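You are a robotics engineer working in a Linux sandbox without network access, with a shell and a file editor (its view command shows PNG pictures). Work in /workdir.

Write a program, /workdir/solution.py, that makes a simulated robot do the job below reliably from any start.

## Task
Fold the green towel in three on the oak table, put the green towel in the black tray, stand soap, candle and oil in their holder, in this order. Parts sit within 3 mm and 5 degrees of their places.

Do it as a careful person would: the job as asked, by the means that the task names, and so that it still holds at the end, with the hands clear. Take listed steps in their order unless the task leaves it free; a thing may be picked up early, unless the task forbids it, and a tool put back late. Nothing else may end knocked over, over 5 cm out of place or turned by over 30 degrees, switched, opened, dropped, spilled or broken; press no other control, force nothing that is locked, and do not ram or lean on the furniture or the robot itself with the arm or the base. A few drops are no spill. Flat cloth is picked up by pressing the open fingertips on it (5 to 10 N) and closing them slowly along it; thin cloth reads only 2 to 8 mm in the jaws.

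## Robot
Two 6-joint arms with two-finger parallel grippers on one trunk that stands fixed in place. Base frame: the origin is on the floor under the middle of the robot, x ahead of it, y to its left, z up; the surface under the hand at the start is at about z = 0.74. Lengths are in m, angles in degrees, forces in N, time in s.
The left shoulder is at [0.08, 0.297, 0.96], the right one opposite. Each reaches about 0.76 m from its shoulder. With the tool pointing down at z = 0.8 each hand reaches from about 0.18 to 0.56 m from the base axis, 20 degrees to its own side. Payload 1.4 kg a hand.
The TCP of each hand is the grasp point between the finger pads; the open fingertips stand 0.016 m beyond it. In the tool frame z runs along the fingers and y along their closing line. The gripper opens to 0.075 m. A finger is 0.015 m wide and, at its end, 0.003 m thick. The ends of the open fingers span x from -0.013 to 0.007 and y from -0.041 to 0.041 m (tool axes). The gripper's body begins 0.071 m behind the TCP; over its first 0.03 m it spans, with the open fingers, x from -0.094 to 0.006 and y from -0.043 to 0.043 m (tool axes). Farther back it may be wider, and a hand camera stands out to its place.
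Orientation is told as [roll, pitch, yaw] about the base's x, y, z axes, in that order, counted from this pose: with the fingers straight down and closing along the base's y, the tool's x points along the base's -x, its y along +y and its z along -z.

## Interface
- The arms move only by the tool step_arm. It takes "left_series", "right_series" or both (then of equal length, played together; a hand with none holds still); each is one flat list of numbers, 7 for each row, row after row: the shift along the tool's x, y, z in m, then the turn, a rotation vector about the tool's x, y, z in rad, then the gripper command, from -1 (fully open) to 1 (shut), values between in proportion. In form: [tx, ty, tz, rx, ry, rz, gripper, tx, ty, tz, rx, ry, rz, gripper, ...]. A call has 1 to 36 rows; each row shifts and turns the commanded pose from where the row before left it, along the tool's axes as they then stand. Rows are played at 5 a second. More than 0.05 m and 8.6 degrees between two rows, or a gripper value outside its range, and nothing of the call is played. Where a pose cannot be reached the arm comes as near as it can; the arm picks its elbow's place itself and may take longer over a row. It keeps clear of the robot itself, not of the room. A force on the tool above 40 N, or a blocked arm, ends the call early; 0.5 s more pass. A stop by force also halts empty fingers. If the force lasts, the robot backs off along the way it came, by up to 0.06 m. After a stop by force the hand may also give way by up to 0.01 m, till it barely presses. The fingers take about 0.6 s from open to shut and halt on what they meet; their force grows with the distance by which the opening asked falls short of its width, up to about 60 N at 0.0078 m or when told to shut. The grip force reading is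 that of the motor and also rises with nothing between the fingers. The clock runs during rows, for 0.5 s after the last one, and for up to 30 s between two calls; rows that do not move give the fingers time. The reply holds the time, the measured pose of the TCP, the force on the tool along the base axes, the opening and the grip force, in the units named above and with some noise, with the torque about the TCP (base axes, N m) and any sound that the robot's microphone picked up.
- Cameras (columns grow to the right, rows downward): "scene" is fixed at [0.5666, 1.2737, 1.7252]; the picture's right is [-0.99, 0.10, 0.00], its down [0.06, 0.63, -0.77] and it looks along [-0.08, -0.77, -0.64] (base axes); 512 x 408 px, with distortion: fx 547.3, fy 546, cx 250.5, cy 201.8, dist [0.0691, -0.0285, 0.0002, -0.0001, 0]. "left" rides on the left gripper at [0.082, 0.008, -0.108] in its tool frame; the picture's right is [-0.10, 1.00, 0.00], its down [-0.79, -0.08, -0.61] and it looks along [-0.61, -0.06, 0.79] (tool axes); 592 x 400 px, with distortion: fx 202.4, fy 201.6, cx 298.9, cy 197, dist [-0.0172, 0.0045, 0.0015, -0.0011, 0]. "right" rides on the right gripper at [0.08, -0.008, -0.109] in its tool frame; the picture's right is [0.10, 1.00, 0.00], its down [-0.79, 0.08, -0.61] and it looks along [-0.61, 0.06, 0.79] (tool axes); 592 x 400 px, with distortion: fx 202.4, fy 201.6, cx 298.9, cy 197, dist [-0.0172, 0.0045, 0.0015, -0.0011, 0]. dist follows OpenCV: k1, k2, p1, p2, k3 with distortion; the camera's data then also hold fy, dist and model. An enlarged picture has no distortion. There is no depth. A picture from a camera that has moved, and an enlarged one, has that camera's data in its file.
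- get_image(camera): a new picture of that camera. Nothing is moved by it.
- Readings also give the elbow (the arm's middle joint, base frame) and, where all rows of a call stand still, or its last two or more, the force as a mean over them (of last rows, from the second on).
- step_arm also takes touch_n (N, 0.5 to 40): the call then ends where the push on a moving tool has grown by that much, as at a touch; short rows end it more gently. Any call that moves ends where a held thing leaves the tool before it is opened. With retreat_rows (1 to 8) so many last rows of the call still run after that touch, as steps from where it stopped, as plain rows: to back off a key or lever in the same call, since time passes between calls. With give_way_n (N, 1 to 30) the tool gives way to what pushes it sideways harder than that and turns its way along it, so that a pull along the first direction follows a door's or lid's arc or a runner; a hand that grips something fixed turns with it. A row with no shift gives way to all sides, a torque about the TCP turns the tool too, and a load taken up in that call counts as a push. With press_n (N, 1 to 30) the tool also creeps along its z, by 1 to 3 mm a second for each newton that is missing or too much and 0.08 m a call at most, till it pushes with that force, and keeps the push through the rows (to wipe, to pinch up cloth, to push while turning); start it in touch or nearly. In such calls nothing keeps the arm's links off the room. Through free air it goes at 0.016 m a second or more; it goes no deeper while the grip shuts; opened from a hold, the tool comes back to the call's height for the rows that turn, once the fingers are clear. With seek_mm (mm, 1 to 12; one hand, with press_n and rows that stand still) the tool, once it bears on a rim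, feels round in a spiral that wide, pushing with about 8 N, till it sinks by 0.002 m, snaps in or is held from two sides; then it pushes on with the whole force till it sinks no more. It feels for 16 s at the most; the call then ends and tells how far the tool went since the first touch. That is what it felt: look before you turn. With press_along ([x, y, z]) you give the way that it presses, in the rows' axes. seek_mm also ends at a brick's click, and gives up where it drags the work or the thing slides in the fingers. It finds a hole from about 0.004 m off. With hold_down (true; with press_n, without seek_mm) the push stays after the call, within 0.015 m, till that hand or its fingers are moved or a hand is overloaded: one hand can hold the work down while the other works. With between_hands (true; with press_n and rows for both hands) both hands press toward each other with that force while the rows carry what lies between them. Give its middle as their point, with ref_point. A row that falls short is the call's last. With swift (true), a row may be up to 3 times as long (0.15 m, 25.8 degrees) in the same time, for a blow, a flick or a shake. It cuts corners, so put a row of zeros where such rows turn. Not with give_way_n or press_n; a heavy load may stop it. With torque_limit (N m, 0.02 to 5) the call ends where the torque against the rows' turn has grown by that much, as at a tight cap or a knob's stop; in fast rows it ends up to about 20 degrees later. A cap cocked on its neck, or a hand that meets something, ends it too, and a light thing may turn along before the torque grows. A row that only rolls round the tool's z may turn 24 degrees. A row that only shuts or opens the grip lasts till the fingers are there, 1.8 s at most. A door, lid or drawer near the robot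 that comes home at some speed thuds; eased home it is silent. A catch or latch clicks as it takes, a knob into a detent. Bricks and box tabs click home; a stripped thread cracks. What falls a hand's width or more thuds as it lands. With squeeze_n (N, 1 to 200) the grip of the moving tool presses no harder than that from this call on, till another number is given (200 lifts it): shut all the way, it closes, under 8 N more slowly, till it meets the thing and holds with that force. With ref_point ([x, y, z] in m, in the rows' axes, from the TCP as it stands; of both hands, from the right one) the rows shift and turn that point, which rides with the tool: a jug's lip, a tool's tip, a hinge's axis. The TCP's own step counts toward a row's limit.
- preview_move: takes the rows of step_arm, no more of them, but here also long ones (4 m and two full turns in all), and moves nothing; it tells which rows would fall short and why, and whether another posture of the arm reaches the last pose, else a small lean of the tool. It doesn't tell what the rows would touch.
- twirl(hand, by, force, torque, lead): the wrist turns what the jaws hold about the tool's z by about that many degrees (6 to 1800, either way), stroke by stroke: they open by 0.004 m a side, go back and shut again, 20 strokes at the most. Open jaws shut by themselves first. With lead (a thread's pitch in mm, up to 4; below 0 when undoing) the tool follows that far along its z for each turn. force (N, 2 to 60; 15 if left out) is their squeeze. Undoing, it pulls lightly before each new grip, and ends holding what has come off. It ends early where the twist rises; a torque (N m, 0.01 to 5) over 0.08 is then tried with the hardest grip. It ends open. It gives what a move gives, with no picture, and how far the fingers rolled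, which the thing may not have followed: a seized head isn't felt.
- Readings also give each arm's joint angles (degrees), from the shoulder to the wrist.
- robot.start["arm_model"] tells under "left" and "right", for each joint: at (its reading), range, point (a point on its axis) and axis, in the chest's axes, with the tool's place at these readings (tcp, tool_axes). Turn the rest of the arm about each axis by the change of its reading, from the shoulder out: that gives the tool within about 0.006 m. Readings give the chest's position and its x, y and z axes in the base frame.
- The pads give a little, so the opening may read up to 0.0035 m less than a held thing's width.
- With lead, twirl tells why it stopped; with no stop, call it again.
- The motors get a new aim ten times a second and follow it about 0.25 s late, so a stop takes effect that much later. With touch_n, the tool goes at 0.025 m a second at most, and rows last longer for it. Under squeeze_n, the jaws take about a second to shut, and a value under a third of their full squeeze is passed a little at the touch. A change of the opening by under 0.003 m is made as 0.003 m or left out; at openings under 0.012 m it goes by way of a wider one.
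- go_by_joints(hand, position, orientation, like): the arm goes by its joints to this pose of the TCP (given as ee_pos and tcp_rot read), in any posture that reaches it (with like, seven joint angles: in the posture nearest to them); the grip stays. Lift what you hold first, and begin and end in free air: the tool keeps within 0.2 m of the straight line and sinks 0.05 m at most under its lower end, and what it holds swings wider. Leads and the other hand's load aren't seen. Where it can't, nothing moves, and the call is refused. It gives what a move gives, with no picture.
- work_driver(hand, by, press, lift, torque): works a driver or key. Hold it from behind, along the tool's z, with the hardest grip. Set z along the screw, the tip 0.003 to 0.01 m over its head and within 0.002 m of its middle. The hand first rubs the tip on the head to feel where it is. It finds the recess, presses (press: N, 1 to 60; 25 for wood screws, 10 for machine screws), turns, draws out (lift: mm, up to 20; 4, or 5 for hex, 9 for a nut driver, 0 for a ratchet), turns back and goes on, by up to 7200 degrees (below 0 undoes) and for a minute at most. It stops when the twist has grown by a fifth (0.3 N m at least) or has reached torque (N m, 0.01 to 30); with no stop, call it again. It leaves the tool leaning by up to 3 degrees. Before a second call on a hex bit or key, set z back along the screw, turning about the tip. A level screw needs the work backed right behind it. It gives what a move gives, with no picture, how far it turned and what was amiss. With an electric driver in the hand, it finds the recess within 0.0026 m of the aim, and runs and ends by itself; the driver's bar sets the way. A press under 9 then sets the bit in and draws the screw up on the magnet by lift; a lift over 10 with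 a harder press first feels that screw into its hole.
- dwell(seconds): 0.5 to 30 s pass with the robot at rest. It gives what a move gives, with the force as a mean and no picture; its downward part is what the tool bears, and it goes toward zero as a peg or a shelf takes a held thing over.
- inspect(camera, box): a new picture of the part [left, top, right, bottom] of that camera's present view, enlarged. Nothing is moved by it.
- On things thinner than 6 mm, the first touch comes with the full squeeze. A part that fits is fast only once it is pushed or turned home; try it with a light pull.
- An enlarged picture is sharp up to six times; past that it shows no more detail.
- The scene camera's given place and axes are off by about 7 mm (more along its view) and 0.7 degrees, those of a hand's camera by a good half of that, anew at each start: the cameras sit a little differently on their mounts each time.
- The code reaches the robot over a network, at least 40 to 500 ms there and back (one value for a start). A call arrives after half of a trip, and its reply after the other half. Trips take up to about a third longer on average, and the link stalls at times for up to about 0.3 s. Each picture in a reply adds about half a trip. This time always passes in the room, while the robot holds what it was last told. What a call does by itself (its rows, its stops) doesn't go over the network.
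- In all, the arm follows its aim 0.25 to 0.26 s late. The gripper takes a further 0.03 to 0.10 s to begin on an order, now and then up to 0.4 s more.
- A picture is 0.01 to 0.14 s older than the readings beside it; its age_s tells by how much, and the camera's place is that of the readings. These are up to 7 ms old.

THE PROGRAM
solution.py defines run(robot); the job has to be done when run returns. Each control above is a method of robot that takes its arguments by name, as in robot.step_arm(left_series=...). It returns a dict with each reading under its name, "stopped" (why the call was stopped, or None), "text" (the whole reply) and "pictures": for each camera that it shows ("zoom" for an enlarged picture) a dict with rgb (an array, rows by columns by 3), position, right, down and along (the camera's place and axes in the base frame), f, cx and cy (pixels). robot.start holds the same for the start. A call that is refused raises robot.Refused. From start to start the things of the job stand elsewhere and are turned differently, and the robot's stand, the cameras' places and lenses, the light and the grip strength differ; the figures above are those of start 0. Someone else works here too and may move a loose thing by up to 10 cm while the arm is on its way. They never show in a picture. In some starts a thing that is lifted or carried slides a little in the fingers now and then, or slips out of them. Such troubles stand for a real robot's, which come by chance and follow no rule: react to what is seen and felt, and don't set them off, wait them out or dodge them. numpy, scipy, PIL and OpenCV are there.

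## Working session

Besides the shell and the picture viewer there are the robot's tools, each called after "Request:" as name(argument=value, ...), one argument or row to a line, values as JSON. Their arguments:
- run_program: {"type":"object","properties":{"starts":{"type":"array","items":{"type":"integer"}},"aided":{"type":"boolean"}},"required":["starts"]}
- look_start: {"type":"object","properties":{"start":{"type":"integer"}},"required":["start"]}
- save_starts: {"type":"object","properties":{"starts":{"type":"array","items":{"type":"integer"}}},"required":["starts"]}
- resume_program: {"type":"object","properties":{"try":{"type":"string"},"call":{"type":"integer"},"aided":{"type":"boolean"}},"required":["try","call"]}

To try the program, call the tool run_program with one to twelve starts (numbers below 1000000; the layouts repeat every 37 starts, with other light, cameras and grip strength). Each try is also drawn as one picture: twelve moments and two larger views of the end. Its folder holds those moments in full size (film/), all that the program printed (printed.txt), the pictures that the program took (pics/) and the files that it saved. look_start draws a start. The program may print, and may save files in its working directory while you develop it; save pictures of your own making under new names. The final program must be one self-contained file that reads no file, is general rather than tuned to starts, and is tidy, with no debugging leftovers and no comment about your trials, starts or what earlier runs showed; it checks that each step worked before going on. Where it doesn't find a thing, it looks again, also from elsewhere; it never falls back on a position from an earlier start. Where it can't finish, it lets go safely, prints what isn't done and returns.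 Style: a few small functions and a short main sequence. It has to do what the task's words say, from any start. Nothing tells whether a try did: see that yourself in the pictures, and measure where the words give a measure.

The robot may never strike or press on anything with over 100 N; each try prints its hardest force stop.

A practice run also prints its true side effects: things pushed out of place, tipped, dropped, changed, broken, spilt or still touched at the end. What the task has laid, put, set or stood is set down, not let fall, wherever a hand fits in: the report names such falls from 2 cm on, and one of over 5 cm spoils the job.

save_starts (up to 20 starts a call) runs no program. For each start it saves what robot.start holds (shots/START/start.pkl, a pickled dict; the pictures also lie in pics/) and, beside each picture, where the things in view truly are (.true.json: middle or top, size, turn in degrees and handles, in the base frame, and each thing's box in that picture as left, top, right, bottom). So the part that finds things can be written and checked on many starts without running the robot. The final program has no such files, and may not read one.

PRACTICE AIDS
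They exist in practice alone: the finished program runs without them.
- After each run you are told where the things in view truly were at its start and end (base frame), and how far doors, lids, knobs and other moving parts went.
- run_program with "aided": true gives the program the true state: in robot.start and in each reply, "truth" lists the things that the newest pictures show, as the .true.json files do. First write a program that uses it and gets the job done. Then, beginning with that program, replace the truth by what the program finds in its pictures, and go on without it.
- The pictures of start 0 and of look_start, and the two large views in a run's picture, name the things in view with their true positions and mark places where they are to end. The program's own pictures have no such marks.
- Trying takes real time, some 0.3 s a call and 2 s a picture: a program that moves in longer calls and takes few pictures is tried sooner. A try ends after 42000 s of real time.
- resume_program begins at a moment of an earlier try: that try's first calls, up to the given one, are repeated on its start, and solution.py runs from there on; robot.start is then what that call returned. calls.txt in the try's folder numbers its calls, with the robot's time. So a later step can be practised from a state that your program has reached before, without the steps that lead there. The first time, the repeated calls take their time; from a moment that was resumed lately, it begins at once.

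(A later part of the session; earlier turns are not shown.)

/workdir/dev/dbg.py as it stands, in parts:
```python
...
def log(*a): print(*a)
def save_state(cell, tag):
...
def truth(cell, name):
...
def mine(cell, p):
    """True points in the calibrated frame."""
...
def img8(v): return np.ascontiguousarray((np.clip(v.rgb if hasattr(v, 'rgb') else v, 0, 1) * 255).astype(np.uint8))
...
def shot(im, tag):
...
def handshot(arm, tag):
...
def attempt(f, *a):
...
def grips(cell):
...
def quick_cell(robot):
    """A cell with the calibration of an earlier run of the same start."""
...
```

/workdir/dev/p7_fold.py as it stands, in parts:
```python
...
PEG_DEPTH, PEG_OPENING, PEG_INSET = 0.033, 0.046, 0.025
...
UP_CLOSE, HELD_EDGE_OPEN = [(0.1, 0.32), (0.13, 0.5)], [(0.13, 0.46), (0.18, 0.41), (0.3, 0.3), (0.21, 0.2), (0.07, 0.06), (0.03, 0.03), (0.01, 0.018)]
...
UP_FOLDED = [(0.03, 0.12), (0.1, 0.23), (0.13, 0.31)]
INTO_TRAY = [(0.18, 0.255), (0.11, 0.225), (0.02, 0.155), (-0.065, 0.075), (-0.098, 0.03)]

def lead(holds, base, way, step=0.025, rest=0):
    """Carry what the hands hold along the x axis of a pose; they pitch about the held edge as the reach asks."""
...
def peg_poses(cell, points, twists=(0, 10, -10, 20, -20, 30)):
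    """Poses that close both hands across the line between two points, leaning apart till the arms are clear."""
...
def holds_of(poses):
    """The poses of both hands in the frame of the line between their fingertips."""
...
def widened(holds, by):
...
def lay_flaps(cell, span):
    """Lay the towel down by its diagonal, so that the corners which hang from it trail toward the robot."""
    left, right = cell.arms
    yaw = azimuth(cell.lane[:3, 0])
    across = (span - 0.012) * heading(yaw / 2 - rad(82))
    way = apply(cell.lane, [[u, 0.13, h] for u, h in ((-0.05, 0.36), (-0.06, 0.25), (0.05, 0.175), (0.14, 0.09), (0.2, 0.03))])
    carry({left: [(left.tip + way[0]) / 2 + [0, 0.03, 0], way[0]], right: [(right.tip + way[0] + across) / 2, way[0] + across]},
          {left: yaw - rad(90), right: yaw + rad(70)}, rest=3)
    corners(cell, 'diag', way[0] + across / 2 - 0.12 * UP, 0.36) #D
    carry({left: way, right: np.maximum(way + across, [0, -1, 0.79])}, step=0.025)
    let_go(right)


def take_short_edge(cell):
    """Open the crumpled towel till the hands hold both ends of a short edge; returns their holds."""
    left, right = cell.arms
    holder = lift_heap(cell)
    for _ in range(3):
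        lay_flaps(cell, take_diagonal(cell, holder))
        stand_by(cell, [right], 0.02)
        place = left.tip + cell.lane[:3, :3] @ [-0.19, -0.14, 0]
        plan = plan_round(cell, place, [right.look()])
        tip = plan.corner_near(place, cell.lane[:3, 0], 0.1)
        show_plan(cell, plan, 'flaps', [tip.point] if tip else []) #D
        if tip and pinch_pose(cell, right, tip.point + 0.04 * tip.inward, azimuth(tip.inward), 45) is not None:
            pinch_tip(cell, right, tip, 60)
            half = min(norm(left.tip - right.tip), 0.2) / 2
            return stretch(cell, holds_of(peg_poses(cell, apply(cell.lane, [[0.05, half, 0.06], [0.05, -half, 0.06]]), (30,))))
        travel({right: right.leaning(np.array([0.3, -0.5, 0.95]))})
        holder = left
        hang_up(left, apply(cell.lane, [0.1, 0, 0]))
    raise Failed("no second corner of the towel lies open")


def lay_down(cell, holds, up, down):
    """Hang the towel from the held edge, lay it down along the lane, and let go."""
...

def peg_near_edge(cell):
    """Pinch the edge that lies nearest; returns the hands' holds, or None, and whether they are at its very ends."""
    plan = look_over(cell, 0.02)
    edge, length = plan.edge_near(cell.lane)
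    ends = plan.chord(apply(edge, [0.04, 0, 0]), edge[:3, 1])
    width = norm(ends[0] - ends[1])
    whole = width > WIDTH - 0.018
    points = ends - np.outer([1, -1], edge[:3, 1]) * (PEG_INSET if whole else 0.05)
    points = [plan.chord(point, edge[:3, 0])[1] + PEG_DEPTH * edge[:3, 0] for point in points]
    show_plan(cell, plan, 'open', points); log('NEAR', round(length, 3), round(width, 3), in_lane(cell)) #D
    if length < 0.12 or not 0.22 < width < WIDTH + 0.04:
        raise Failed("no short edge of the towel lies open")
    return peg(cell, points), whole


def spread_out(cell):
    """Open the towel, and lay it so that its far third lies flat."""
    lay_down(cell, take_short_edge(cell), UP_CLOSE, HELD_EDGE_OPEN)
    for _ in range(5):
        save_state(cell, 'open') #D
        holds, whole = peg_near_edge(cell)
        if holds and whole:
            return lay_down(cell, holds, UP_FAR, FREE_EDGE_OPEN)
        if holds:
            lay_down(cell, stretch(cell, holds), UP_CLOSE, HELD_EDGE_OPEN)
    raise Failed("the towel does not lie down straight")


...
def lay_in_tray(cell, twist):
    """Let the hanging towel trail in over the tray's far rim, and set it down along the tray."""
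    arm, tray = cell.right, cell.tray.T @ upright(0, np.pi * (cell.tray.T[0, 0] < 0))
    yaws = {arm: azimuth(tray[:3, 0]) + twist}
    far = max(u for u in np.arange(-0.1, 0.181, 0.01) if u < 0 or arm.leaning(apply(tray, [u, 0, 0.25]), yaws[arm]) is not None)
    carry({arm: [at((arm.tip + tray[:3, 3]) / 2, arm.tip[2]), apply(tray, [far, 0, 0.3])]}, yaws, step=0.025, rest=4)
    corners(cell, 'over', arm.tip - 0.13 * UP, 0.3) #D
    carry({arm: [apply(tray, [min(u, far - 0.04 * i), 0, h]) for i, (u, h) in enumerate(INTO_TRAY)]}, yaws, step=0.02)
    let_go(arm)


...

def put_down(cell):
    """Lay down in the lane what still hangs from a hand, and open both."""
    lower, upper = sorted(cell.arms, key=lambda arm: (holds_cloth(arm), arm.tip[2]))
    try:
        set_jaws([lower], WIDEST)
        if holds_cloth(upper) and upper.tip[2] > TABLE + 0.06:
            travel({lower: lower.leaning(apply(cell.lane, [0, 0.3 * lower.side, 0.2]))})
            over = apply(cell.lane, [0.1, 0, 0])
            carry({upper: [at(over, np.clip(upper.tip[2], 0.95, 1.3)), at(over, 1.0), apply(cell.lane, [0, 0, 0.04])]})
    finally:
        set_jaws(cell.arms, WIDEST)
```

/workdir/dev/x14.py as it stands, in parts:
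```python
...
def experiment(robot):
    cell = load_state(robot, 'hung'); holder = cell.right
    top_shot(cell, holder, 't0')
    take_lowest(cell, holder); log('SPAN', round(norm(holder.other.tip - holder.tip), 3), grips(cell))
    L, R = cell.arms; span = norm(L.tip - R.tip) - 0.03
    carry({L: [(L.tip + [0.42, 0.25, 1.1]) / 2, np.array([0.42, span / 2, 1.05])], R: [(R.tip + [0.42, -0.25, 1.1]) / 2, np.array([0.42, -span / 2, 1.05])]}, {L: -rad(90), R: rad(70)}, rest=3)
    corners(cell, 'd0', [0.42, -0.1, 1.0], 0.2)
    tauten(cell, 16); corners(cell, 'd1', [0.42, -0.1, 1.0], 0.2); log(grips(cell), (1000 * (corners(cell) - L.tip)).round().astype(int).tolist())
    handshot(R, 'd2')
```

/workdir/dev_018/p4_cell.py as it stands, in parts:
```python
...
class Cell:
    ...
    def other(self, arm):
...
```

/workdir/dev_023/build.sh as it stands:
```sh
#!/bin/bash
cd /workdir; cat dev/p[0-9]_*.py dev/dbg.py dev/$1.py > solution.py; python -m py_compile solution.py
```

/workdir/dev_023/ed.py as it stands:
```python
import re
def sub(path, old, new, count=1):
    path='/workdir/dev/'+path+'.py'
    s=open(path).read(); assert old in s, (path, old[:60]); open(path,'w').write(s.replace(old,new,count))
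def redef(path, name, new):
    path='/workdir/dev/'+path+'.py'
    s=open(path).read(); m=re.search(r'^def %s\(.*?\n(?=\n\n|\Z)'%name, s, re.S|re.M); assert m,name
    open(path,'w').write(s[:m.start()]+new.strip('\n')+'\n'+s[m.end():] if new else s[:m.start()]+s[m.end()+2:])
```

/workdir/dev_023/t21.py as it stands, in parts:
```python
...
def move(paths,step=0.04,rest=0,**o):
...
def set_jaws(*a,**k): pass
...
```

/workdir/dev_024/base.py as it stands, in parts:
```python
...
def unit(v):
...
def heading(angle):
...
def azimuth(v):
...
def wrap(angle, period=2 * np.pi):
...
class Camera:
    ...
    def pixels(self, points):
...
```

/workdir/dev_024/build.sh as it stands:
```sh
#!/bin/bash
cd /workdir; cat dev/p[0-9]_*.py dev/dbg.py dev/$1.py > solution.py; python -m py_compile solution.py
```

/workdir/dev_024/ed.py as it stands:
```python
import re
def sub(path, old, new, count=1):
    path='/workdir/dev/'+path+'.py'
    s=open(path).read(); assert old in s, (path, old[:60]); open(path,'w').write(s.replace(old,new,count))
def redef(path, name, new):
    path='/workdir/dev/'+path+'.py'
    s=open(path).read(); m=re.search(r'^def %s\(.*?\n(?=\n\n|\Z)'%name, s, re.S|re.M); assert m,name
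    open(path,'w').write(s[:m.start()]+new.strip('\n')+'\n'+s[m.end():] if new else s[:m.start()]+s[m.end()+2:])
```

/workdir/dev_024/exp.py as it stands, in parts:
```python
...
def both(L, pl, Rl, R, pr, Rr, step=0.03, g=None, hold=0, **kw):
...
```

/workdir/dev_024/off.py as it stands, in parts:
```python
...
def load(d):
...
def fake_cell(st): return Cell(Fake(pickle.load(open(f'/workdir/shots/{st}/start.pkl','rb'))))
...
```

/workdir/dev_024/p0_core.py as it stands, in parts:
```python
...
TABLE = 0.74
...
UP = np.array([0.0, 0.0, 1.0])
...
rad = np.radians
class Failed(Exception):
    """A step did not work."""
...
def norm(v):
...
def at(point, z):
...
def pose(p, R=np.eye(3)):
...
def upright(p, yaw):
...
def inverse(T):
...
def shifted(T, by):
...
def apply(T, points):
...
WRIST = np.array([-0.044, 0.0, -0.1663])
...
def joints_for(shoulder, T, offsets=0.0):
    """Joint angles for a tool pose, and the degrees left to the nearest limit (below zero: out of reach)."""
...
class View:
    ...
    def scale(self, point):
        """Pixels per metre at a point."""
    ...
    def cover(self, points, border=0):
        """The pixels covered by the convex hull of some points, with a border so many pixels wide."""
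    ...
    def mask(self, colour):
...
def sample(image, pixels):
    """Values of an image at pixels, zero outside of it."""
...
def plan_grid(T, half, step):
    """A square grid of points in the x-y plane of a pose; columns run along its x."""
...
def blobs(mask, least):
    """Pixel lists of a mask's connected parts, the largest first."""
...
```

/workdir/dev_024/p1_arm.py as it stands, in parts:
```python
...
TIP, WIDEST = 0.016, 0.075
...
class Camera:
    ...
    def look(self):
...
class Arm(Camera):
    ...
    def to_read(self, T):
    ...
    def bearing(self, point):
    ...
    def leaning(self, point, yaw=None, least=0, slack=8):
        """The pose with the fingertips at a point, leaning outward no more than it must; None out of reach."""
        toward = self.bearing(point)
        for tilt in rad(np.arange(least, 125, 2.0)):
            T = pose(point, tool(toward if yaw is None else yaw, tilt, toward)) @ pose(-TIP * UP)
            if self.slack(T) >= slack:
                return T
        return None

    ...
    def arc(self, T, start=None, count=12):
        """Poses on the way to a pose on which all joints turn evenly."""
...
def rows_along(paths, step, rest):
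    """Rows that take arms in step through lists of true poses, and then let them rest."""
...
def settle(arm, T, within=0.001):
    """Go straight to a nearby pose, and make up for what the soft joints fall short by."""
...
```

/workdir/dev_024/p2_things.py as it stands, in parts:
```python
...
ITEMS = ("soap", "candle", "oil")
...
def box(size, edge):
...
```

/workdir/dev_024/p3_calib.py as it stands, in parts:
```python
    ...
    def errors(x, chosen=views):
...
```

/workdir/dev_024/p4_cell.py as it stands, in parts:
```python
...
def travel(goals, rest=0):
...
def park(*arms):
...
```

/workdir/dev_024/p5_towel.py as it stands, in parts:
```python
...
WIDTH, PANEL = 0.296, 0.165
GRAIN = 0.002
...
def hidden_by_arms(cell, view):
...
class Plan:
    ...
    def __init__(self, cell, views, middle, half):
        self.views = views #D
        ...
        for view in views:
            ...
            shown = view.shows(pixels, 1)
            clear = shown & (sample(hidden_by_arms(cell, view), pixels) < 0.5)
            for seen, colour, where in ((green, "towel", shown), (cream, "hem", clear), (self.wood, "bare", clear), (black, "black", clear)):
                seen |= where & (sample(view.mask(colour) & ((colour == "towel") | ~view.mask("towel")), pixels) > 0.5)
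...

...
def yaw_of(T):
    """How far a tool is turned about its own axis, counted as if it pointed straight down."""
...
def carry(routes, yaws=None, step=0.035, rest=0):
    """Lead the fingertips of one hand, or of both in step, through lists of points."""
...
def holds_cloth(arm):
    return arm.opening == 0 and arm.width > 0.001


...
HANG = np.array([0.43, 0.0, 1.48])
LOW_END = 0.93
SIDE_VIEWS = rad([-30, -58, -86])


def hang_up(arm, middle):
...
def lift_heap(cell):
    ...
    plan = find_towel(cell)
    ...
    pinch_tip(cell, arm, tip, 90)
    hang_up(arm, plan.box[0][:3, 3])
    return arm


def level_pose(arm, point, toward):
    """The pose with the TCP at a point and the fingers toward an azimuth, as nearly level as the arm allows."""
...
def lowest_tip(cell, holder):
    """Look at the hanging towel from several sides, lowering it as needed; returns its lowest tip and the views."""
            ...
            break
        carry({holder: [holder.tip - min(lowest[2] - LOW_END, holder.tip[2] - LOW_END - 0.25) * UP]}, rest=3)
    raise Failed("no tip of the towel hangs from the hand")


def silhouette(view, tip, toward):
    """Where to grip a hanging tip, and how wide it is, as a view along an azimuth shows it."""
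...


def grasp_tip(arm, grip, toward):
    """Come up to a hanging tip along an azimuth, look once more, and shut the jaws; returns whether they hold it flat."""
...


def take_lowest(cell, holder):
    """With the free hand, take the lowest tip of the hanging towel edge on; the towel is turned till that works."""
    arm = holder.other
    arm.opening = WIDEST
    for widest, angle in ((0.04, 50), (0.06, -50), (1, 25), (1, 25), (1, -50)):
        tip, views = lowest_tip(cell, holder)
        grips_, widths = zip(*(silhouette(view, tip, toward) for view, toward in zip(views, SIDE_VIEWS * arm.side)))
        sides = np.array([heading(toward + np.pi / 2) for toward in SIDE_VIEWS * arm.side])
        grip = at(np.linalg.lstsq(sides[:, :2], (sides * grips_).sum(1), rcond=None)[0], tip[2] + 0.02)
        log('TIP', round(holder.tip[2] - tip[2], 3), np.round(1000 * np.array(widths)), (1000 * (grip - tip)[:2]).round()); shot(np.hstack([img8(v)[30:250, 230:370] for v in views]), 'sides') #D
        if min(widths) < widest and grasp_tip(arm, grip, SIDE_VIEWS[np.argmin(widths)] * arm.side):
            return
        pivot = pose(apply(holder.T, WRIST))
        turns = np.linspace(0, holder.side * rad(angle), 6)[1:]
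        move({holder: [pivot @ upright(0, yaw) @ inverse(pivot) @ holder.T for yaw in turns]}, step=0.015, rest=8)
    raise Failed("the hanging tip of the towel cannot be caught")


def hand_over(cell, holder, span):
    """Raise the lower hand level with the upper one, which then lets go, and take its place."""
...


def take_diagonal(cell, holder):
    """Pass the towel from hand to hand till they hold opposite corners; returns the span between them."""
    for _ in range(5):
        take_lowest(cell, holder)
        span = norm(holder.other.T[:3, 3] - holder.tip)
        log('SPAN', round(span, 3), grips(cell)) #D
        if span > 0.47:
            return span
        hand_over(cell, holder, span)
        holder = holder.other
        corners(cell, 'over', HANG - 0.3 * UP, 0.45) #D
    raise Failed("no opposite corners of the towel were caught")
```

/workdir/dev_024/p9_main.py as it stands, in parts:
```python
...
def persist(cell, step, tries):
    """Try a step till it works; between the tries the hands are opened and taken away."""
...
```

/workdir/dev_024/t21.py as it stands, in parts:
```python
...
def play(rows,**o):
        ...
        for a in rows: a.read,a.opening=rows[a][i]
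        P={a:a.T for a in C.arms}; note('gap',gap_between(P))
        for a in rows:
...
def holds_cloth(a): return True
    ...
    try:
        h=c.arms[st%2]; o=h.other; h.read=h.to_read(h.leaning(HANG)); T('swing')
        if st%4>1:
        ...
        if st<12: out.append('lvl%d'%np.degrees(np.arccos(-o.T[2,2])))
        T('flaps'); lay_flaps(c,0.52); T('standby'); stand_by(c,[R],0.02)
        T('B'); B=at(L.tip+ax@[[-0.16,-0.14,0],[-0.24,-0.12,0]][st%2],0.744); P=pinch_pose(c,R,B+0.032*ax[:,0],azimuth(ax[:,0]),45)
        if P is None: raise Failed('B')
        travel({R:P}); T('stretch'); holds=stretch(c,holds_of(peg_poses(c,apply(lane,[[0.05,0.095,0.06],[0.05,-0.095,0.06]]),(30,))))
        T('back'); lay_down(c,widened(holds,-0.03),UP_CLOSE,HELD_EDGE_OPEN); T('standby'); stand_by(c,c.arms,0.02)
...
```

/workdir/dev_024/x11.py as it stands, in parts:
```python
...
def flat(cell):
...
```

View /workdir/tmp/a.png

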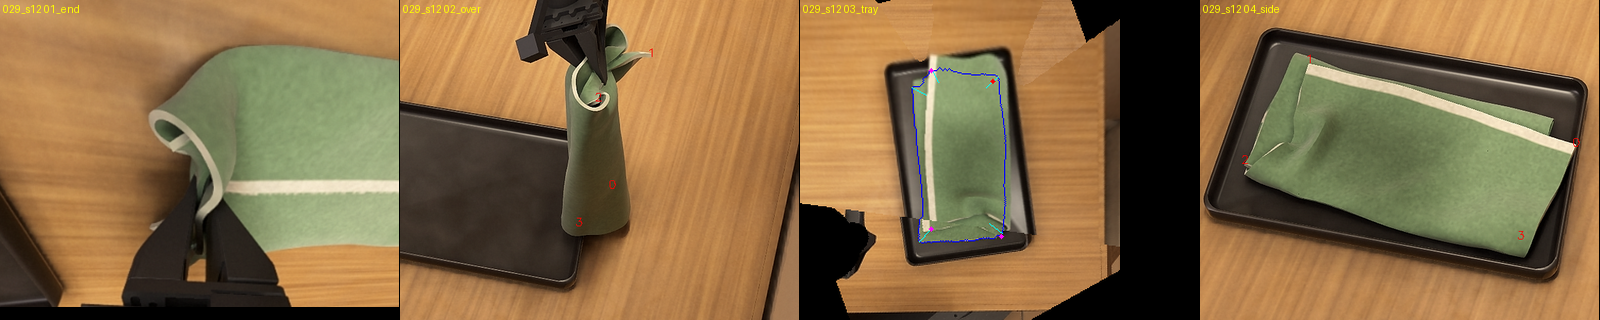

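```bash
cd /workdir; ls runs/025_start24/pics | tail -8; python - <<'E'
exec(open('/workdir/dev/off.py').read())
c=fake_cell(24); h=c.right
for z in (1.48,1.4,1.33,1.25):
    T=h.leaning(at(HANG,z)); pv=pose(apply(T,WRIST))
    for a in (0,-30,-50,30):
        U=pv@upright(0,rad(a))@inverse(pv)@T; q,s=joints_for(h.shoulder,U); print(z,a,U[:3,3].round(3),np.degrees(q).round(),round(s))
print([ (j['range']) for j in c.robot.start['arm_model']['right']['joints']] if 'joints' in c.robot.start['arm_model']['right'] else c.robot.start['arm_model']['right'])
E
grep -E " R[0-9]+ " runs/025_start24/log.txt | tail -5 | cut -c1-100;  grep -A1 -h "^TIP" runs/024_start{15,3,29}/log.txt | grep " R2" | cut -c1-100
```

```text
045_left.json
045_left.png
047_left.json
047_left.png
049_left.json
049_left.png
050_scene.json
050_scene.png
1.48 0 [ 0.418 -0.009  1.474] [39. 13. 22. 20.  0. -0.] 10
1.48 -30 [ 0.454 -0.09   1.474] [ 39.  12.  25.  15. -28.  12.] 13
1.48 -50 [ 0.453 -0.149  1.474] [ 39.  10.  30.   4. -45.  24.] 18
1.48 30 [0.347 0.043 1.474] [ 39.  12.  25.  15.  28. -12.] 13
1.4 0 [ 0.418 -0.01   1.399] [39. 12. 23. 38.  0.  0.] 11
1.4 -30 [ 0.453 -0.09   1.399] [ 39.  12.  23.  37. -30.   2.] 11
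1.4 -50 [ 0.452 -0.149  1.399] [ 39.  11.  25.  34. -50.   5.] 13
1.4 30 [0.347 0.041 1.399] [39. 12. 23. 37. 30. -2.] 11
1.33 0 [ 0.418 -0.01   1.333] [39. 13. 25. 49.  0. -0.] 13
1.33 -30 [ 0.451 -0.084  1.333] [ 39.  14.  23.  51. -29.  -6.] 11
1.33 -50 [ 0.45  -0.138  1.333] [ 39.  17.  16.  59. -49. -12.] 4
1.33 30 [0.352 0.038 1.333] [39. 14. 23. 51. 29.  6.] 11
1.25 0 [ 0.419 -0.009  1.257] [39. 18. 24. 61.  0.  0.] 12
1.25 -30 [ 0.446 -0.071  1.257] [ 39.  20.  18.  67. -27. -14.] 6
1.25 -50 [ 0.446 -0.116  1.257] [ 39.  29.   0.  84. -44. -28.] -15
1.25 30 [0.364 0.031 1.257] [39. 20. 18. 67. 27. 14.] 6
{'at': [52.62, 34.27, 0.0, 64.37, 81.12, 90.14, 52.55], 'range': [[-148.0, 173.0], [-88.0, 118.0], [0.0, 0.0], [2.0, 175.0], [-88.0, 88.0], [2.0, 178.0], [-118.0, 118.0]], 'point': [[0.06, -0.3, -0.0409], [0.0721, -0.2841, 0.0], [0.0721, -0.2841, 0.0], [0.1624, -0.166, 0.2182], [0.3149, 0.0337, 0.2406], [0.3391, 0.0653, 0.1668], [0.3153, 0.034, 0.1313]], 'axis': [[0.0, 0.0, 1.0], [-0.7946, 0.6071, 0.0], [0.0, 0.0, 0.0], [-0.7946, 0.6071, 0.0], [-0.7946, 0.6071, 0.0], [-0.6071, -0.7946, -0.004], [0.0043, 0.0017, -1.0]], 'slides': [False, False, False, False, False, False, False], 'tcp': [0.2718, 0.0341, 0.0001], 'tool_axes': [[-1.0, -0.0013, -0.0043], [-0.0013, 1.0, 0.0017], [0.0043, 0.0017, -1.0]]}
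  #14 t=40/119 R29 [ 0.419 -0.007  1.474] w4.3 F[-1 -1 -4]   
  #20 t=54/172 R20 [ 0.411 -0.006  1.466] w4.3 F[-2 -1 -4] {'swift': True}  
  #33 t=71/243 R7 [ 0.416 -0.007  1.389] w4.3 F[-1  1  0]   
  #41 t=84/292 R21 [ 0.481 -0.121  1.324] w4.3 F[-1  0  0]   
  #42 t=88/305 R13 [ 0.479 -0.119  1.328] w4.3 F[ 0  0 -2]   
  #92 t=172/473 R20 [ 0.469 -0.16   1.392] w3.9 F[-2 -1 -3]   
  #190 t=325/1298 R20 [ 0.457 -0.155  1.375] w3.9 F[1 1 1]   
  #272 t=462/2002 R20 [ 0.459 -0.16   1.392] w4.8 F[2 0 3]   
  #330 t=582/2564 R20 [ 0.464 -0.16   1.402] w5.7 F[0 1 0]   
  #338 t=594/2626 R20 [ 0.435 -0.024  1.405] w5.7 F[ 0  0 -1]   
  #90 t=162/450 R20 [ 0.46  -0.15   1.396] w3.5 F[0 0 0]   
  #98 t=175/537 R20 [ 0.43  -0.012  1.395] w3.5 F[1 0 1]   
```

```bash
cd /workdir; python - <<'E'
exec(open('/workdir/dev/off.py').read())
c=fake_cell(24); h=c.right
d=pickle.load(open('runs/025_start24/state_hung.pkl','rb')); h.errors=d['errors'][1]; print(np.degrees(h.errors[:10]).round(1))
for z in (1.4,1.39,1.38):
  for sag in (0,0.005):
    h.read=shifted(h.to_read(h.leaning(at(HANG,z))),sag*UP); T=h.T; pv=pose(apply(T,WRIST))
    P=[pv@upright(0,rad(a))@inverse(pv)@T for a in (-10,-20,-30,-40,-50)]
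    r=rows_along({h:P},0.015,8)[h]
    print(z,h.read[:3,3].round(3),len(r),r[-1][0][:3,3].round(3),np.degrees(joints_for(h.shoulder,r[-1][0])[0]).round(),np.degrees(joints_for(h.shoulder,h.read)[0]).round())
E
grep -B4 -A1 "^OFF 0.045" runs/024_start29/log.txt | cut -c1-120; grep " R[0-9]* " runs/024_start29/log.txt | sed -n 28,36p | cut -c1-100; grep -B1 "^OFF" runs/024_start24/log.txt | cut -c1-120; sed -n 41,42p runs/025_start24/calls.txt
```

```text
[ 0.5  0.7 -0.6  0.7 -0.8  3.6 -0.1 -0.2  0.   0.2]
1.4 [ 0.419 -0.014  1.405] 20 [ 0.456 -0.151  1.403] [ 38.  11.  24.  34. -48.   1.] [38. 12. 22. 37.  2. -4.]
1.4 [ 0.419 -0.014  1.41 ] 20 [ 0.456 -0.151  1.408] [ 38.  13.  19.  37. -48.   1.] [38. 15. 16. 41.  2. -4.]
1.39 [ 0.419 -0.014  1.395] 20 [ 0.456 -0.15   1.394] [ 38.  11.  23.  38. -48.  -2.] [38. 12. 23. 39.  2. -4.]
1.39 [ 0.419 -0.014  1.4  ] 20 [ 0.456 -0.15   1.399] [ 38.  14.  18.  41. -48.  -2.] [38. 15. 17. 42.  2. -4.]
1.38 [ 0.419 -0.013  1.386] 20 [ 0.456 -0.149  1.384] [ 38.  12.  23.  41. -48.  -4.] [38. 12. 23. 40.  2. -4.]
1.38 [ 0.419 -0.013  1.391] 20 [ 0.456 -0.149  1.389] [ 38.  15.  16.  44. -48.  -4.] [38. 14. 17. 43.  2. -4.]
  #114 t=212/631 R6 [ 0.337 -0.152  0.963] w75.0 F[-2  0  0]   
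  #116 t=214/640 R6 [ 0.422 -0.183  0.965] w75.0 F[-2  0  0]   
TIP 0.409 [40. 60. 76.] [8. 4.]
  #119 t=219/665 L21 [0.459 0.121 1.24 ] w3.2 F[ 3 -2  1]   
OFF 0.045
  #120 t=222/675 L12 [0.46  0.126 1.244] w3.2 F[-1  1 -2]   
  #106 t=201/579 R6 [ 0.339 -0.147  0.963] w75.0 F[-2  0 -1]   
  #108 t=203/590 R6 [ 0.423 -0.178  0.967] w75.0 F[-4  3  0]   
  #112 t=210/622 R14 [ 0.278 -0.083  0.965] w75.0 F[3 2 2]   
  #114 t=212/631 R6 [ 0.337 -0.152  0.963] w75.0 F[-2  0  0]   
  #116 t=214/640 R6 [ 0.422 -0.183  0.965] w75.0 F[-2  0  0]   
  #121 t=223/680 R4 [ 0.422 -0.183  0.965] w75.0 F[-2  1  1]   
  #122 t=227/692 R15 [ 0.321 -0.132  0.957] w75.0 F[ 0  0 -1]   
  #124 t=234/724 L4 [0.319 0.162 0.8  ] w75.0 F[-1  1  0] R4 [ 0.321 -0.132  0.958] w75.0 F[ 0  2 -1
  #127 t=236/727 L4 [0.319 0.162 0.8  ] w75.0 F[1 1 0] R4 [ 0.321 -0.132  0.958] w75.0 F[ 0  0 -2] {
  #290 t=527/2581 R20 [ 0.449 -0.103  1.179] w3.9 F[-2 -3 -3]   
OFF 0.066
  #291 t=530/2601 R12 [ 0.45  -0.105  1.183] w3.9 F[-1 -2 -2]   
OFF 0.062
41 84.3 s step_arm
42 87.5 s step_arm
```

```bash
cd /workdir/dev; python - <<'E'
from ed import *
sub('p5_towel',"arm.width > 0.001","arm.width > 0.0006")
sub('p5_towel',"""            clear = shown & (sample(hidden_by_arms(cell, view), pixels) < 0.5)
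""","""            items = [view.cover(cell.things[name].points, 0.004 * view.scale(cell.things[name].middle)) for name in ITEMS]
            clear = shown & (sample(hidden_by_arms(cell, view) | np.any(items, 0), pixels) < 0.5)
""")
redef('p5_towel','hang_up','''
def hang_up(arm, route, inward):
    """Lift the towel till it hangs free. It leaves the hand in the direction inward, which is turned to the bottom."""
    yaw = yaw_of(arm.T)
    now, best = wrap(yaw - arm.bearing(arm.tip)), np.pi + yaw - azimuth(inward)
    twist = min(np.linspace(-1.8, 1.8, 37), key=lambda twist: abs(wrap(twist - best)) + 0.15 * abs(twist - now))
    carry({arm: route + [HANG]}, {arm: arm.bearing(HANG) + twist}, rest=4)


def way_up(arm, middle):
    """The way of the fingertips that lifts the towel over its middle, so that it does not sweep the table."""
    return [arm.tip + 0.06 * UP, at(0.8 * middle + 0.2 * HANG, 1.0), at(0.6 * middle + 0.4 * HANG, 1.28)]
''')
sub('p5_towel',"hang_up(arm, plan.box[0][:3, 3])","hang_up(arm, way_up(arm, plan.box[0][:3, 3]), tip.inward)")
sub('p5_towel',"carry({holder: [holder.tip - min(lowest[2] - LOW_END, holder.tip[2] - LOW_END - 0.25) * UP]}, rest=3)",
 "move({holder: [shifted(holder.T, (LOW_END - min(lowest[2], holder.tip[2] - 0.25)) * UP)]}, step=0.03, rest=3)")
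sub('p5_towel',"SIDE_VIEWS = rad([-30, -58, -86])\n","SIDE_VIEWS = rad([-30, -58, -86])\nSight = namedtuple(\"Sight\", \"width toward end grip\")\n")
redef('p5_towel','silhouette','''
def silhouette(view, tip):
    """How wide a hanging tip looks in a view, along which azimuth, where it ends and where to grip it."""
    toward = azimuth(tip - view.T[:3, 3])
    side = heading(toward + np.pi / 2)
    plane = plan_grid(pose(tip, np.column_stack([side, UP, heading(toward)])), 0.07, GRAIN)
    parts = blobs(sample(view.mask("towel") & ~view.hidden, view.pixels(plane)) > 0.5, 30)
    if not parts:
        return Sight(0.07, toward, tip, tip + 0.018 * UP)
    points = plane[tuple(parts[0].astype(int).T[::-1])]
    rise, aside = points[:, 2] - points[:, 2].min(), (points - tip) @ side
    end, middle = points[rise < 0.003].mean(0), (aside[rise < 0.018].min() + aside[rise < 0.018].max()) / 2
    return Sight(np.ptp(aside[rise < 0.026]), toward, end, at(tip + middle * side, min(end[2], tip[2] + 0.008) + 0.01))


def crossing(views, points, guess):
    """Where the lines of sight from some views to their points meet."""
    across = [np.eye(3) - np.outer(ray, ray) for ray in (unit(point - view.T[:3, 3]) for view, point in zip(views, points))]
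    return guess + np.linalg.solve(sum(across) + 0.1 * np.eye(3), sum(A @ (point - guess) for A, point in zip(across, points)))
''')
redef('p5_towel','grasp_tip','''
def grasp_tip(arm, tip, toward):
    """Come up to a hanging tip along an azimuth, look once more, and shut the jaws; returns whether they hold it flat."""
    ahead = heading(toward)
    ready = level_pose(arm, tip - 0.11 * ahead, toward)
    move({arm: arm.arc(ready)}, rest=2)
    grip = silhouette(arm.look(), tip).grip
    log('aim', (1000 * (grip - tip)).round()) #D
    move({arm: [level_pose(arm, grip - back * ahead, toward) for back in (0.07, 0.035, 0)]}, step=0.02)
    settle(arm, level_pose(arm, grip, toward), 0.003)
    handshot(arm, 'jaws') #D
    set_jaws([arm], 0, 6)
    log('GRASP', round(1000 * arm.width, 1)) #D
    if 0.0015 < arm.width < 0.016:
        return True
    set_jaws([arm], WIDEST)
    move({arm: [ready]}, step=0.025)
    return False
''')
redef('p5_towel','take_lowest','''
def take_lowest(cell, holder):
    """With the free hand, take the lowest tip of the hanging towel edge on; the towel is turned till that works."""
    arm = holder.other
    arm.opening = WIDEST
    for widest, angle in ((0.036, 50), (0.05, -50), (1, 25), (1, 25), (1, -50)):
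        tip, views = lowest_tip(cell, holder); t0 = tip #D
        tip = crossing(views, [silhouette(view, tip).end for view in views], tip)
        best = min((silhouette(view, tip) for view in views), key=lambda sight: sight.width)
        log('TIP', round(holder.tip[2] - tip[2], 3), [round(1000 * silhouette(v, tip).width) for v in views], corner_error(cell, t0), corner_error(cell, tip)); shot(np.hstack([img8(v)[30:250, 230:370] for v in views]), 'sides') #D
        if best.width < widest and grasp_tip(arm, tip, arm.side * np.clip(arm.side * best.toward, -rad(100), SIDE_VIEWS[0])):
            return
        pivot = pose(apply(holder.T, WRIST))
        turns = np.linspace(0, holder.side * rad(angle), 6)[1:]
        move({holder: [pivot @ upright(0, yaw) @ inverse(pivot) @ holder.T for yaw in turns]}, step=0.015, rest=8)
    raise Failed("the hanging tip of the towel cannot be caught")
''')
redef('p5_towel','hand_over','''
def stretch(cell, most):
    """Draw the hands apart till the cloth holds them back, then ease the pull; returns the span between them."""
    def part(by):
        move({arm: [shifted(arm.T, arm.side * by / 2 * way)] for arm in cell.arms}, rest=1)
        return norm(cell.left.tip - cell.right.tip)

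    way, span, lag = unit(cell.left.tip - cell.right.tip), norm(cell.left.tip - cell.right.tip), 0
    spans = [span] #D
    while lag < 0.028 and span < most:
        before, span = span, part(0.02)
        lag += before + 0.02 - span
        spans.append(span) #D
    part(-max(lag, 0.001))
    log('STRETCH', np.round(1000 * np.array(spans)).astype(int), round(1000 * norm(cell.left.tip - cell.right.tip)), grips(cell)) #D
    if not all(holds_cloth(arm) for arm in cell.arms):
        raise Failed("the towel slipped out of the fingers")
    return span


def level_hands(cell, holder):
    """Raise the lower hand level with the upper one, and turn them to face each other."""
    arm, span = holder.other, norm(holder.other.tip - holder.tip)
    ways = [0.46 * span * np.array([0, arm.side * np.sin(angle), -np.cos(angle)]) for angle in rad([30, 60, 90])]
    middles = np.linspace((arm.tip + holder.tip) / 2, HANG - [0.03, 0, 0.14], 4)[1:]
    carry({arm: middles + ways, holder: middles - ways}, {hand: -hand.side * rad(85) for hand in cell.arms})


def draw_away(arm):
    """Open a hand, and take it to its own side backward, so that no cloth stays on its fingers."""
    set_jaws([arm], WIDEST)
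    if arm.tip[2] > 1.1:
        carry({arm: [arm.tip + [-0.04, 0.12 * arm.side, 0.03]]})
    travel({arm: level_pose(arm, np.array([0.4, 0.38 * arm.side, 0.98]), -arm.side * rad(65))})
''')
redef('p5_towel','take_diagonal','''
def take_diagonal(cell, holder):
    """Pass the towel from hand to hand till they hold opposite corners; returns the span between them."""
    for _ in range(5):
        take_lowest(cell, holder)
        level_hands(cell, holder)
        span = stretch(cell, 0.53)
        if span > 0.47:
            return span
        draw_away(holder)
        holder = holder.other
        hang_up(holder, [], heading(yaw_of(holder.T)))
    raise Failed("no opposite corners of the towel were caught")
''')
redef('p7_fold','stretch','''
def stretched(cell, holds):
    """Lift the held edge and draw it tight; returns the holds that fit its length."""
    lead(holds, cell.lane, [(0.05, 0.12)], rest=1)
    return widened(holds, stretch(cell, WIDTH - 0.03) - 0.008 - norm(apply(holds[cell.left] - holds[cell.right], TIP * UP)))


def line_up(cell):
    """Bring two held corners side by side over the lane, drawn apart; returns the hands' holds."""
    def ends(span):
        return apply(cell.lane, [[0.08, span / 2, 0.13], [0.08, -span / 2, 0.13]])

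    span = max(norm(cell.left.tip - cell.right.tip), 0.14)
    carry({arm: [arm.tip + 0.04 * UP, end] for arm, end in zip(cell.arms, ends(span))},
          {arm: azimuth(cell.lane[:3, 0]) - arm.side * rad(30) for arm in cell.arms}, step=0.03)
    return holds_of(peg_poses(cell, ends(stretch(cell, WIDTH - 0.03) - 0.008), (30,)))
''')
sub('p7_fold',"""            half = min(norm(left.tip - right.tip), 0.2) / 2
            return stretch(cell, holds_of(peg_poses(cell, apply(cell.lane, [[0.05, half, 0.06], [0.05, -half, 0.06]]), (30,))))
""","            return line_up(cell)\n")
sub('p7_fold',"hang_up(left, apply(cell.lane, [0.1, 0, 0]))","hang_up(left, way_up(left, apply(cell.lane, [0.1, 0, 0])), -cell.lane[:3, 1])")
sub('p7_fold',"lay_down(cell, stretch(cell, holds), UP_CLOSE","lay_down(cell, stretched(cell, holds), UP_CLOSE")
sub('p7_fold',"def peg_near_edge(cell):","def peg_near_edge(cell, inset):")
sub('p7_fold',"(PEG_INSET if whole else 0.05)","(PEG_INSET if whole else min(inset, (width - 0.125) / 2))")
sub('p7_fold',"if length < 0.12 or not 0.22 < width < WIDTH + 0.04:","if length < 0.1 or not 0.155 < width < WIDTH + 0.04:")
sub('p7_fold',"""    for _ in range(5):
        save_state(cell, 'open') #D
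        holds, whole = peg_near_edge(cell)""","""    for inset in (0.05, 0.025, 0.06, 0.025, 0.05):
        save_state(cell, 'open') #D
        holds, whole = peg_near_edge(cell, inset)""")
sub('p7_fold',"""    carry({left: [(left.tip + way[0]) / 2 + [0, 0.03, 0], way[0]], right: [(right.tip + way[0] + across) / 2, way[0] + across]},
          {left: yaw - rad(90), right: yaw + rad(70)}, rest=3)""","""    carry({left: way[:1], right: way[:1] + across}, {left: yaw - rad(90), right: yaw + rad(70)}, rest=3)""")
sub('p7_fold',"across = (span - 0.012)","across = (span - 0.02)")
sub('p7_fold',"yaws = {arm: azimuth(tray[:3, 0]) + twist}","yaws = {arm: azimuth(-tray[:3, 0]) + twist}")
sub('p7_fold',"and set it down along the tray.","and set it down along the tray with its open side up.")
sub('p7_fold',"(-0.065, 0.075), (-0.098, 0.03)]","(-0.072, 0.075), (-0.107, 0.03)]")
E
cat >> dbg.py <<'E'
def corner_error(cell, p):
    t = truth(cell, 'towel')
    if not t: return ''
    k = mine(cell, np.array(t['own_corners'])); return (1000 * (p - k[np.linalg.norm(k - p, axis=1).argmin()])).round().astype(int)
E
python - <<'E'
s=open('/workdir/dev/t21.py').read()
s=s.replace("h.read=h.to_read(h.leaning(HANG)); T('swing')","h.read=h.to_read(h.leaning(np.array([0.5,0.1*h.side,0.76]),-h.side*0.7)); T('hang'); hang_up(h,way_up(h,np.array([0.48,0,0.74])),heading(st)); T('swing')")
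s=s.replace("T('flaps'); lay_flaps","""T('level'); level_hands(c,h); stretch(c,0.53)
        if st%3==0:
            sv=[a.read for a in c.arms]; T('away'); draw_away(h); T('hang2'); hang_up(o,[],heading(yaw_of(o.T))); tw=SIDE_VIEWS[0]*h.side; T('views2'); move({h:h.arc(level_pose(h,at(o.tip,0.96)-0.18*heading(tw),tw))}); T('away2'); draw_away(h)
            for a,r in zip(c.arms,sv): a.read=r
        T('flaps'); lay_flaps""")
s=s.replace("holds=stretch(c,holds_of(peg_poses(c,apply(lane,[[0.05,0.095,0.06],[0.05,-0.095,0.06]]),(30,))))","holds=line_up(c)").replace("[[-0.16,-0.14,0],[-0.24,-0.12,0]][st%2]","[[-0.09,-0.12,0],[-0.24,-0.12,0]][st%2]")
open('/workdir/dev/t21.py','w').write(s)
E
cd ..; python dev/t21.py 3 5 6 12 14 18 23 24 29 16
```

```text
3 [ 0.34 -0.1 ] 0 n0 lvl89 body -0.045 views
5 [ 0.3  -0.26] 0 n2 lvl89 body -0.02 views
6 [ 0.36 -0.05] 0 n1 lvl89 body -0.02 away2
12 [ 0.33 -0.05] 0 n0 body -0.02 away2
14 [ 0.31 -0.22] 0 n3 body -0.013 views
18 [ 0.3  -0.27] 0 n1 body -0.045 views
23 [ 0.3  -0.27] 0 n3 body -0.031 views
24 [ 0.33 -0.03] 0 n0 FAIL tray the right hand cannot reach along its way gap -0.009 stretch body -0.02 away2
29 [0.32 0.16] 0 n0 body -0.02 views
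16 [ 0.33 -0.05] 0 n0 body -0.02 views
```

```bash
cd /workdir/dev; python - <<'E'
from ed import *
sub('p1_arm',"for tilt in rad(np.arange(least, 125, 2.0)):","for tilt in rad(np.r_[least:125:2, -2:-40:-2]):")
sub('p1_arm',"leaning outward no more than it must; None","leaning out or in no more than it must; None")
sub('p7_fold',"cell.right.tip), 0.14)","cell.right.tip), 0.16)")
redef('p7_fold','put_down','''
def put_down(cell):
    """Lay down in the lane what still hangs from a hand, and open both."""
    lower, upper = sorted(cell.arms, key=lambda arm: (holds_cloth(arm), arm.tip[2]))
    try:
        if holds_cloth(upper) and upper.tip[2] > TABLE + 0.06:
            draw_away(lower)
            over = apply(cell.lane, [0.1, 0, 0])
            carry({upper: [at(over, np.clip(upper.tip[2], 0.95, 1.3)), at(over, 1.0), apply(cell.lane, [0, 0, 0.04])]})
    finally:
        set_jaws(cell.arms, WIDEST)
''')
E
cat > x12.py <<'E'
def experiment(robot):
    cell = quick_cell(robot)
    persist(cell, clear_lane, 3); save_state(cell, 'clear')
    attempt(persist, cell, do_towel, 2)
    park(*cell.arms)
E
./build.sh x12; cd ..; python dev/t21.py 8 24 10 28 30
```

```text
8 [ 0.37 -0.09] 0 n1 lvl89 body -0.042 tray
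24 [ 0.33 -0.03] 0 n0 gap -0.009 stretch body -0.02 away2
10 [ 0.32 -0.14] 0 n0 lvl89 body -0.045 views obst 0.005 hang
28 [ 0.33 -0.06] 0 n0 body -0.02 views
30 [ 0.32 -0.12] 0 n0 body -0.045 views
```

```bash
cd /workdir/dev; python - <<'E'
from ed import *
sub('p7_fold',"{arm: [arm.tip + 0.04 * UP, end] for arm, end in zip(cell.arms, ends(span))}","{arm: [end] for arm, end in zip(cell.arms, ends(span))}")
E
./build.sh x12; cd ..; python dev/t21.py 24 26 22; cat > dev/undef.py <<'E'
import re,builtins,ast
src=open('/workdir/solution.py').read(); t=ast.parse(src)
defined=set(dir(builtins))
for n in ast.walk(t):
    if isinstance(n,(ast.FunctionDef,ast.ClassDef)): defined.add(n.name)
    elif isinstance(n,ast.Name) and isinstance(n.ctx,ast.Store): defined.add(n.id)
    elif isinstance(n,ast.arg): defined.add(n.arg)
    elif isinstance(n,ast.alias): defined.add(n.asname or n.name)
    elif isinstance(n,ast.ExceptHandler) and n.name: defined.add(n.name)
u={n.id for n in ast.walk(t) if isinstance(n,ast.Name) and n.id not in defined}
if u: print('UNDEFINED',u)
E
echo 'python /workdir/dev/undef.py' >> dev/build.sh; dev/build.sh x12
```

```text
24 [ 0.33 -0.03] 0 n0 gap -0.012 stretch body -0.02 away2
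26 [ 0.33 -0.03] 0 n0 gap -0.012 stretch body -0.008 views
22 [ 0.34 -0.05] 0 n3 gap -0.015 stretch body -0.045 views
```

```bash
cd /workdir; sed "s/P={a:a.T for a in C.arms}; note('gap',gap_between(P))/P={a:a.T for a in C.arms}; note('gap',gap_between(P)); TAG[0]=='stretch' and print(round(gap_between(P),3),round(norm(C.left.tip-C.right.tip),3),[(round(np.degrees(yaw_of(T))),T[:3,2].round(2),round(a.slack(T))) for a,T in P.items()])/" dev/t21.py > tmp/t.py; python tmp/t.py 24 | head -16
```

```text
0.005 0.137 [(-70, array([ 0.06, -0.07, -1.  ]), 14), (147, array([ 0.33, -0.17, -0.93]), 15)]
-0.006 0.137 [(-68, array([ 0.06, -0.11, -0.99]), 19), (143, array([ 0.26, -0.1 , -0.96]), 17)]
-0.012 0.137 [(-67, array([ 0.06, -0.15, -0.99]), 24), (140, array([ 0.19, -0.02, -0.98]), 18)]
-0.011 0.138 [(-66, array([ 0.06, -0.19, -0.98]), 28), (137, array([ 0.12,  0.07, -0.99]), 20)]
-0.002 0.138 [(-65, array([ 0.06, -0.23, -0.97]), 31), (133, array([ 0.06,  0.15, -0.99]), 21)]
0.013 0.138 [(-63, array([ 0.06, -0.27, -0.96]), 35), (130, array([ 0.  ,  0.24, -0.97]), 22)]
0.012 0.139 [(-61, array([ 0.05, -0.26, -0.96]), 34), (123, array([-0.  ,  0.24, -0.97]), 29)]
0.012 0.14 [(-58, array([ 0.04, -0.26, -0.96]), 32), (116, array([-0.  ,  0.24, -0.97]), 36)]
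0.014 0.141 [(-56, array([ 0.03, -0.26, -0.97]), 31), (109, array([-0.  ,  0.24, -0.97]), 41)]
0.015 0.143 [(-54, array([ 0.02, -0.26, -0.96]), 30), (101, array([-0.  ,  0.26, -0.97]), 41)]
0.017 0.144 [(-51, array([ 0.01, -0.27, -0.96]), 29), (94, array([-0.  ,  0.27, -0.96]), 40)]
0.017 0.145 [(-49, array([ 0.  , -0.27, -0.96]), 29), (87, array([ 0.  ,  0.27, -0.96]), 39)]
0.016 0.147 [(-46, array([ 0.  , -0.26, -0.97]), 28), (80, array([ 0.  ,  0.26, -0.97]), 37)]
0.015 0.149 [(-44, array([ 0.  , -0.25, -0.97]), 28), (73, array([ 0.  ,  0.25, -0.97]), 35)]
0.016 0.15 [(-42, array([ 0.  , -0.23, -0.97]), 27), (66, array([ 0.  ,  0.23, -0.97]), 34)]
0.017 0.152 [(-39, array([ 0.  , -0.22, -0.98]), 26), (58, array([ 0.  ,  0.22, -0.98]), 32)]
```

```bash
cd /workdir/dev; python - <<'E'
from ed import *
sub('p7_fold',"span = max(norm(cell.left.tip - cell.right.tip), 0.16)","span = max(stretch(cell, 0.18), 0.16)")
E
./build.sh x12; cd ..; python dev/t21.py 24 22; rm -rf dev_024; cp -r dev dev_030
```

```text
24 [ 0.33 -0.03] 0 n0 body -0.02 away2
22 [ 0.34 -0.05] 0 n3 body -0.045 views
```

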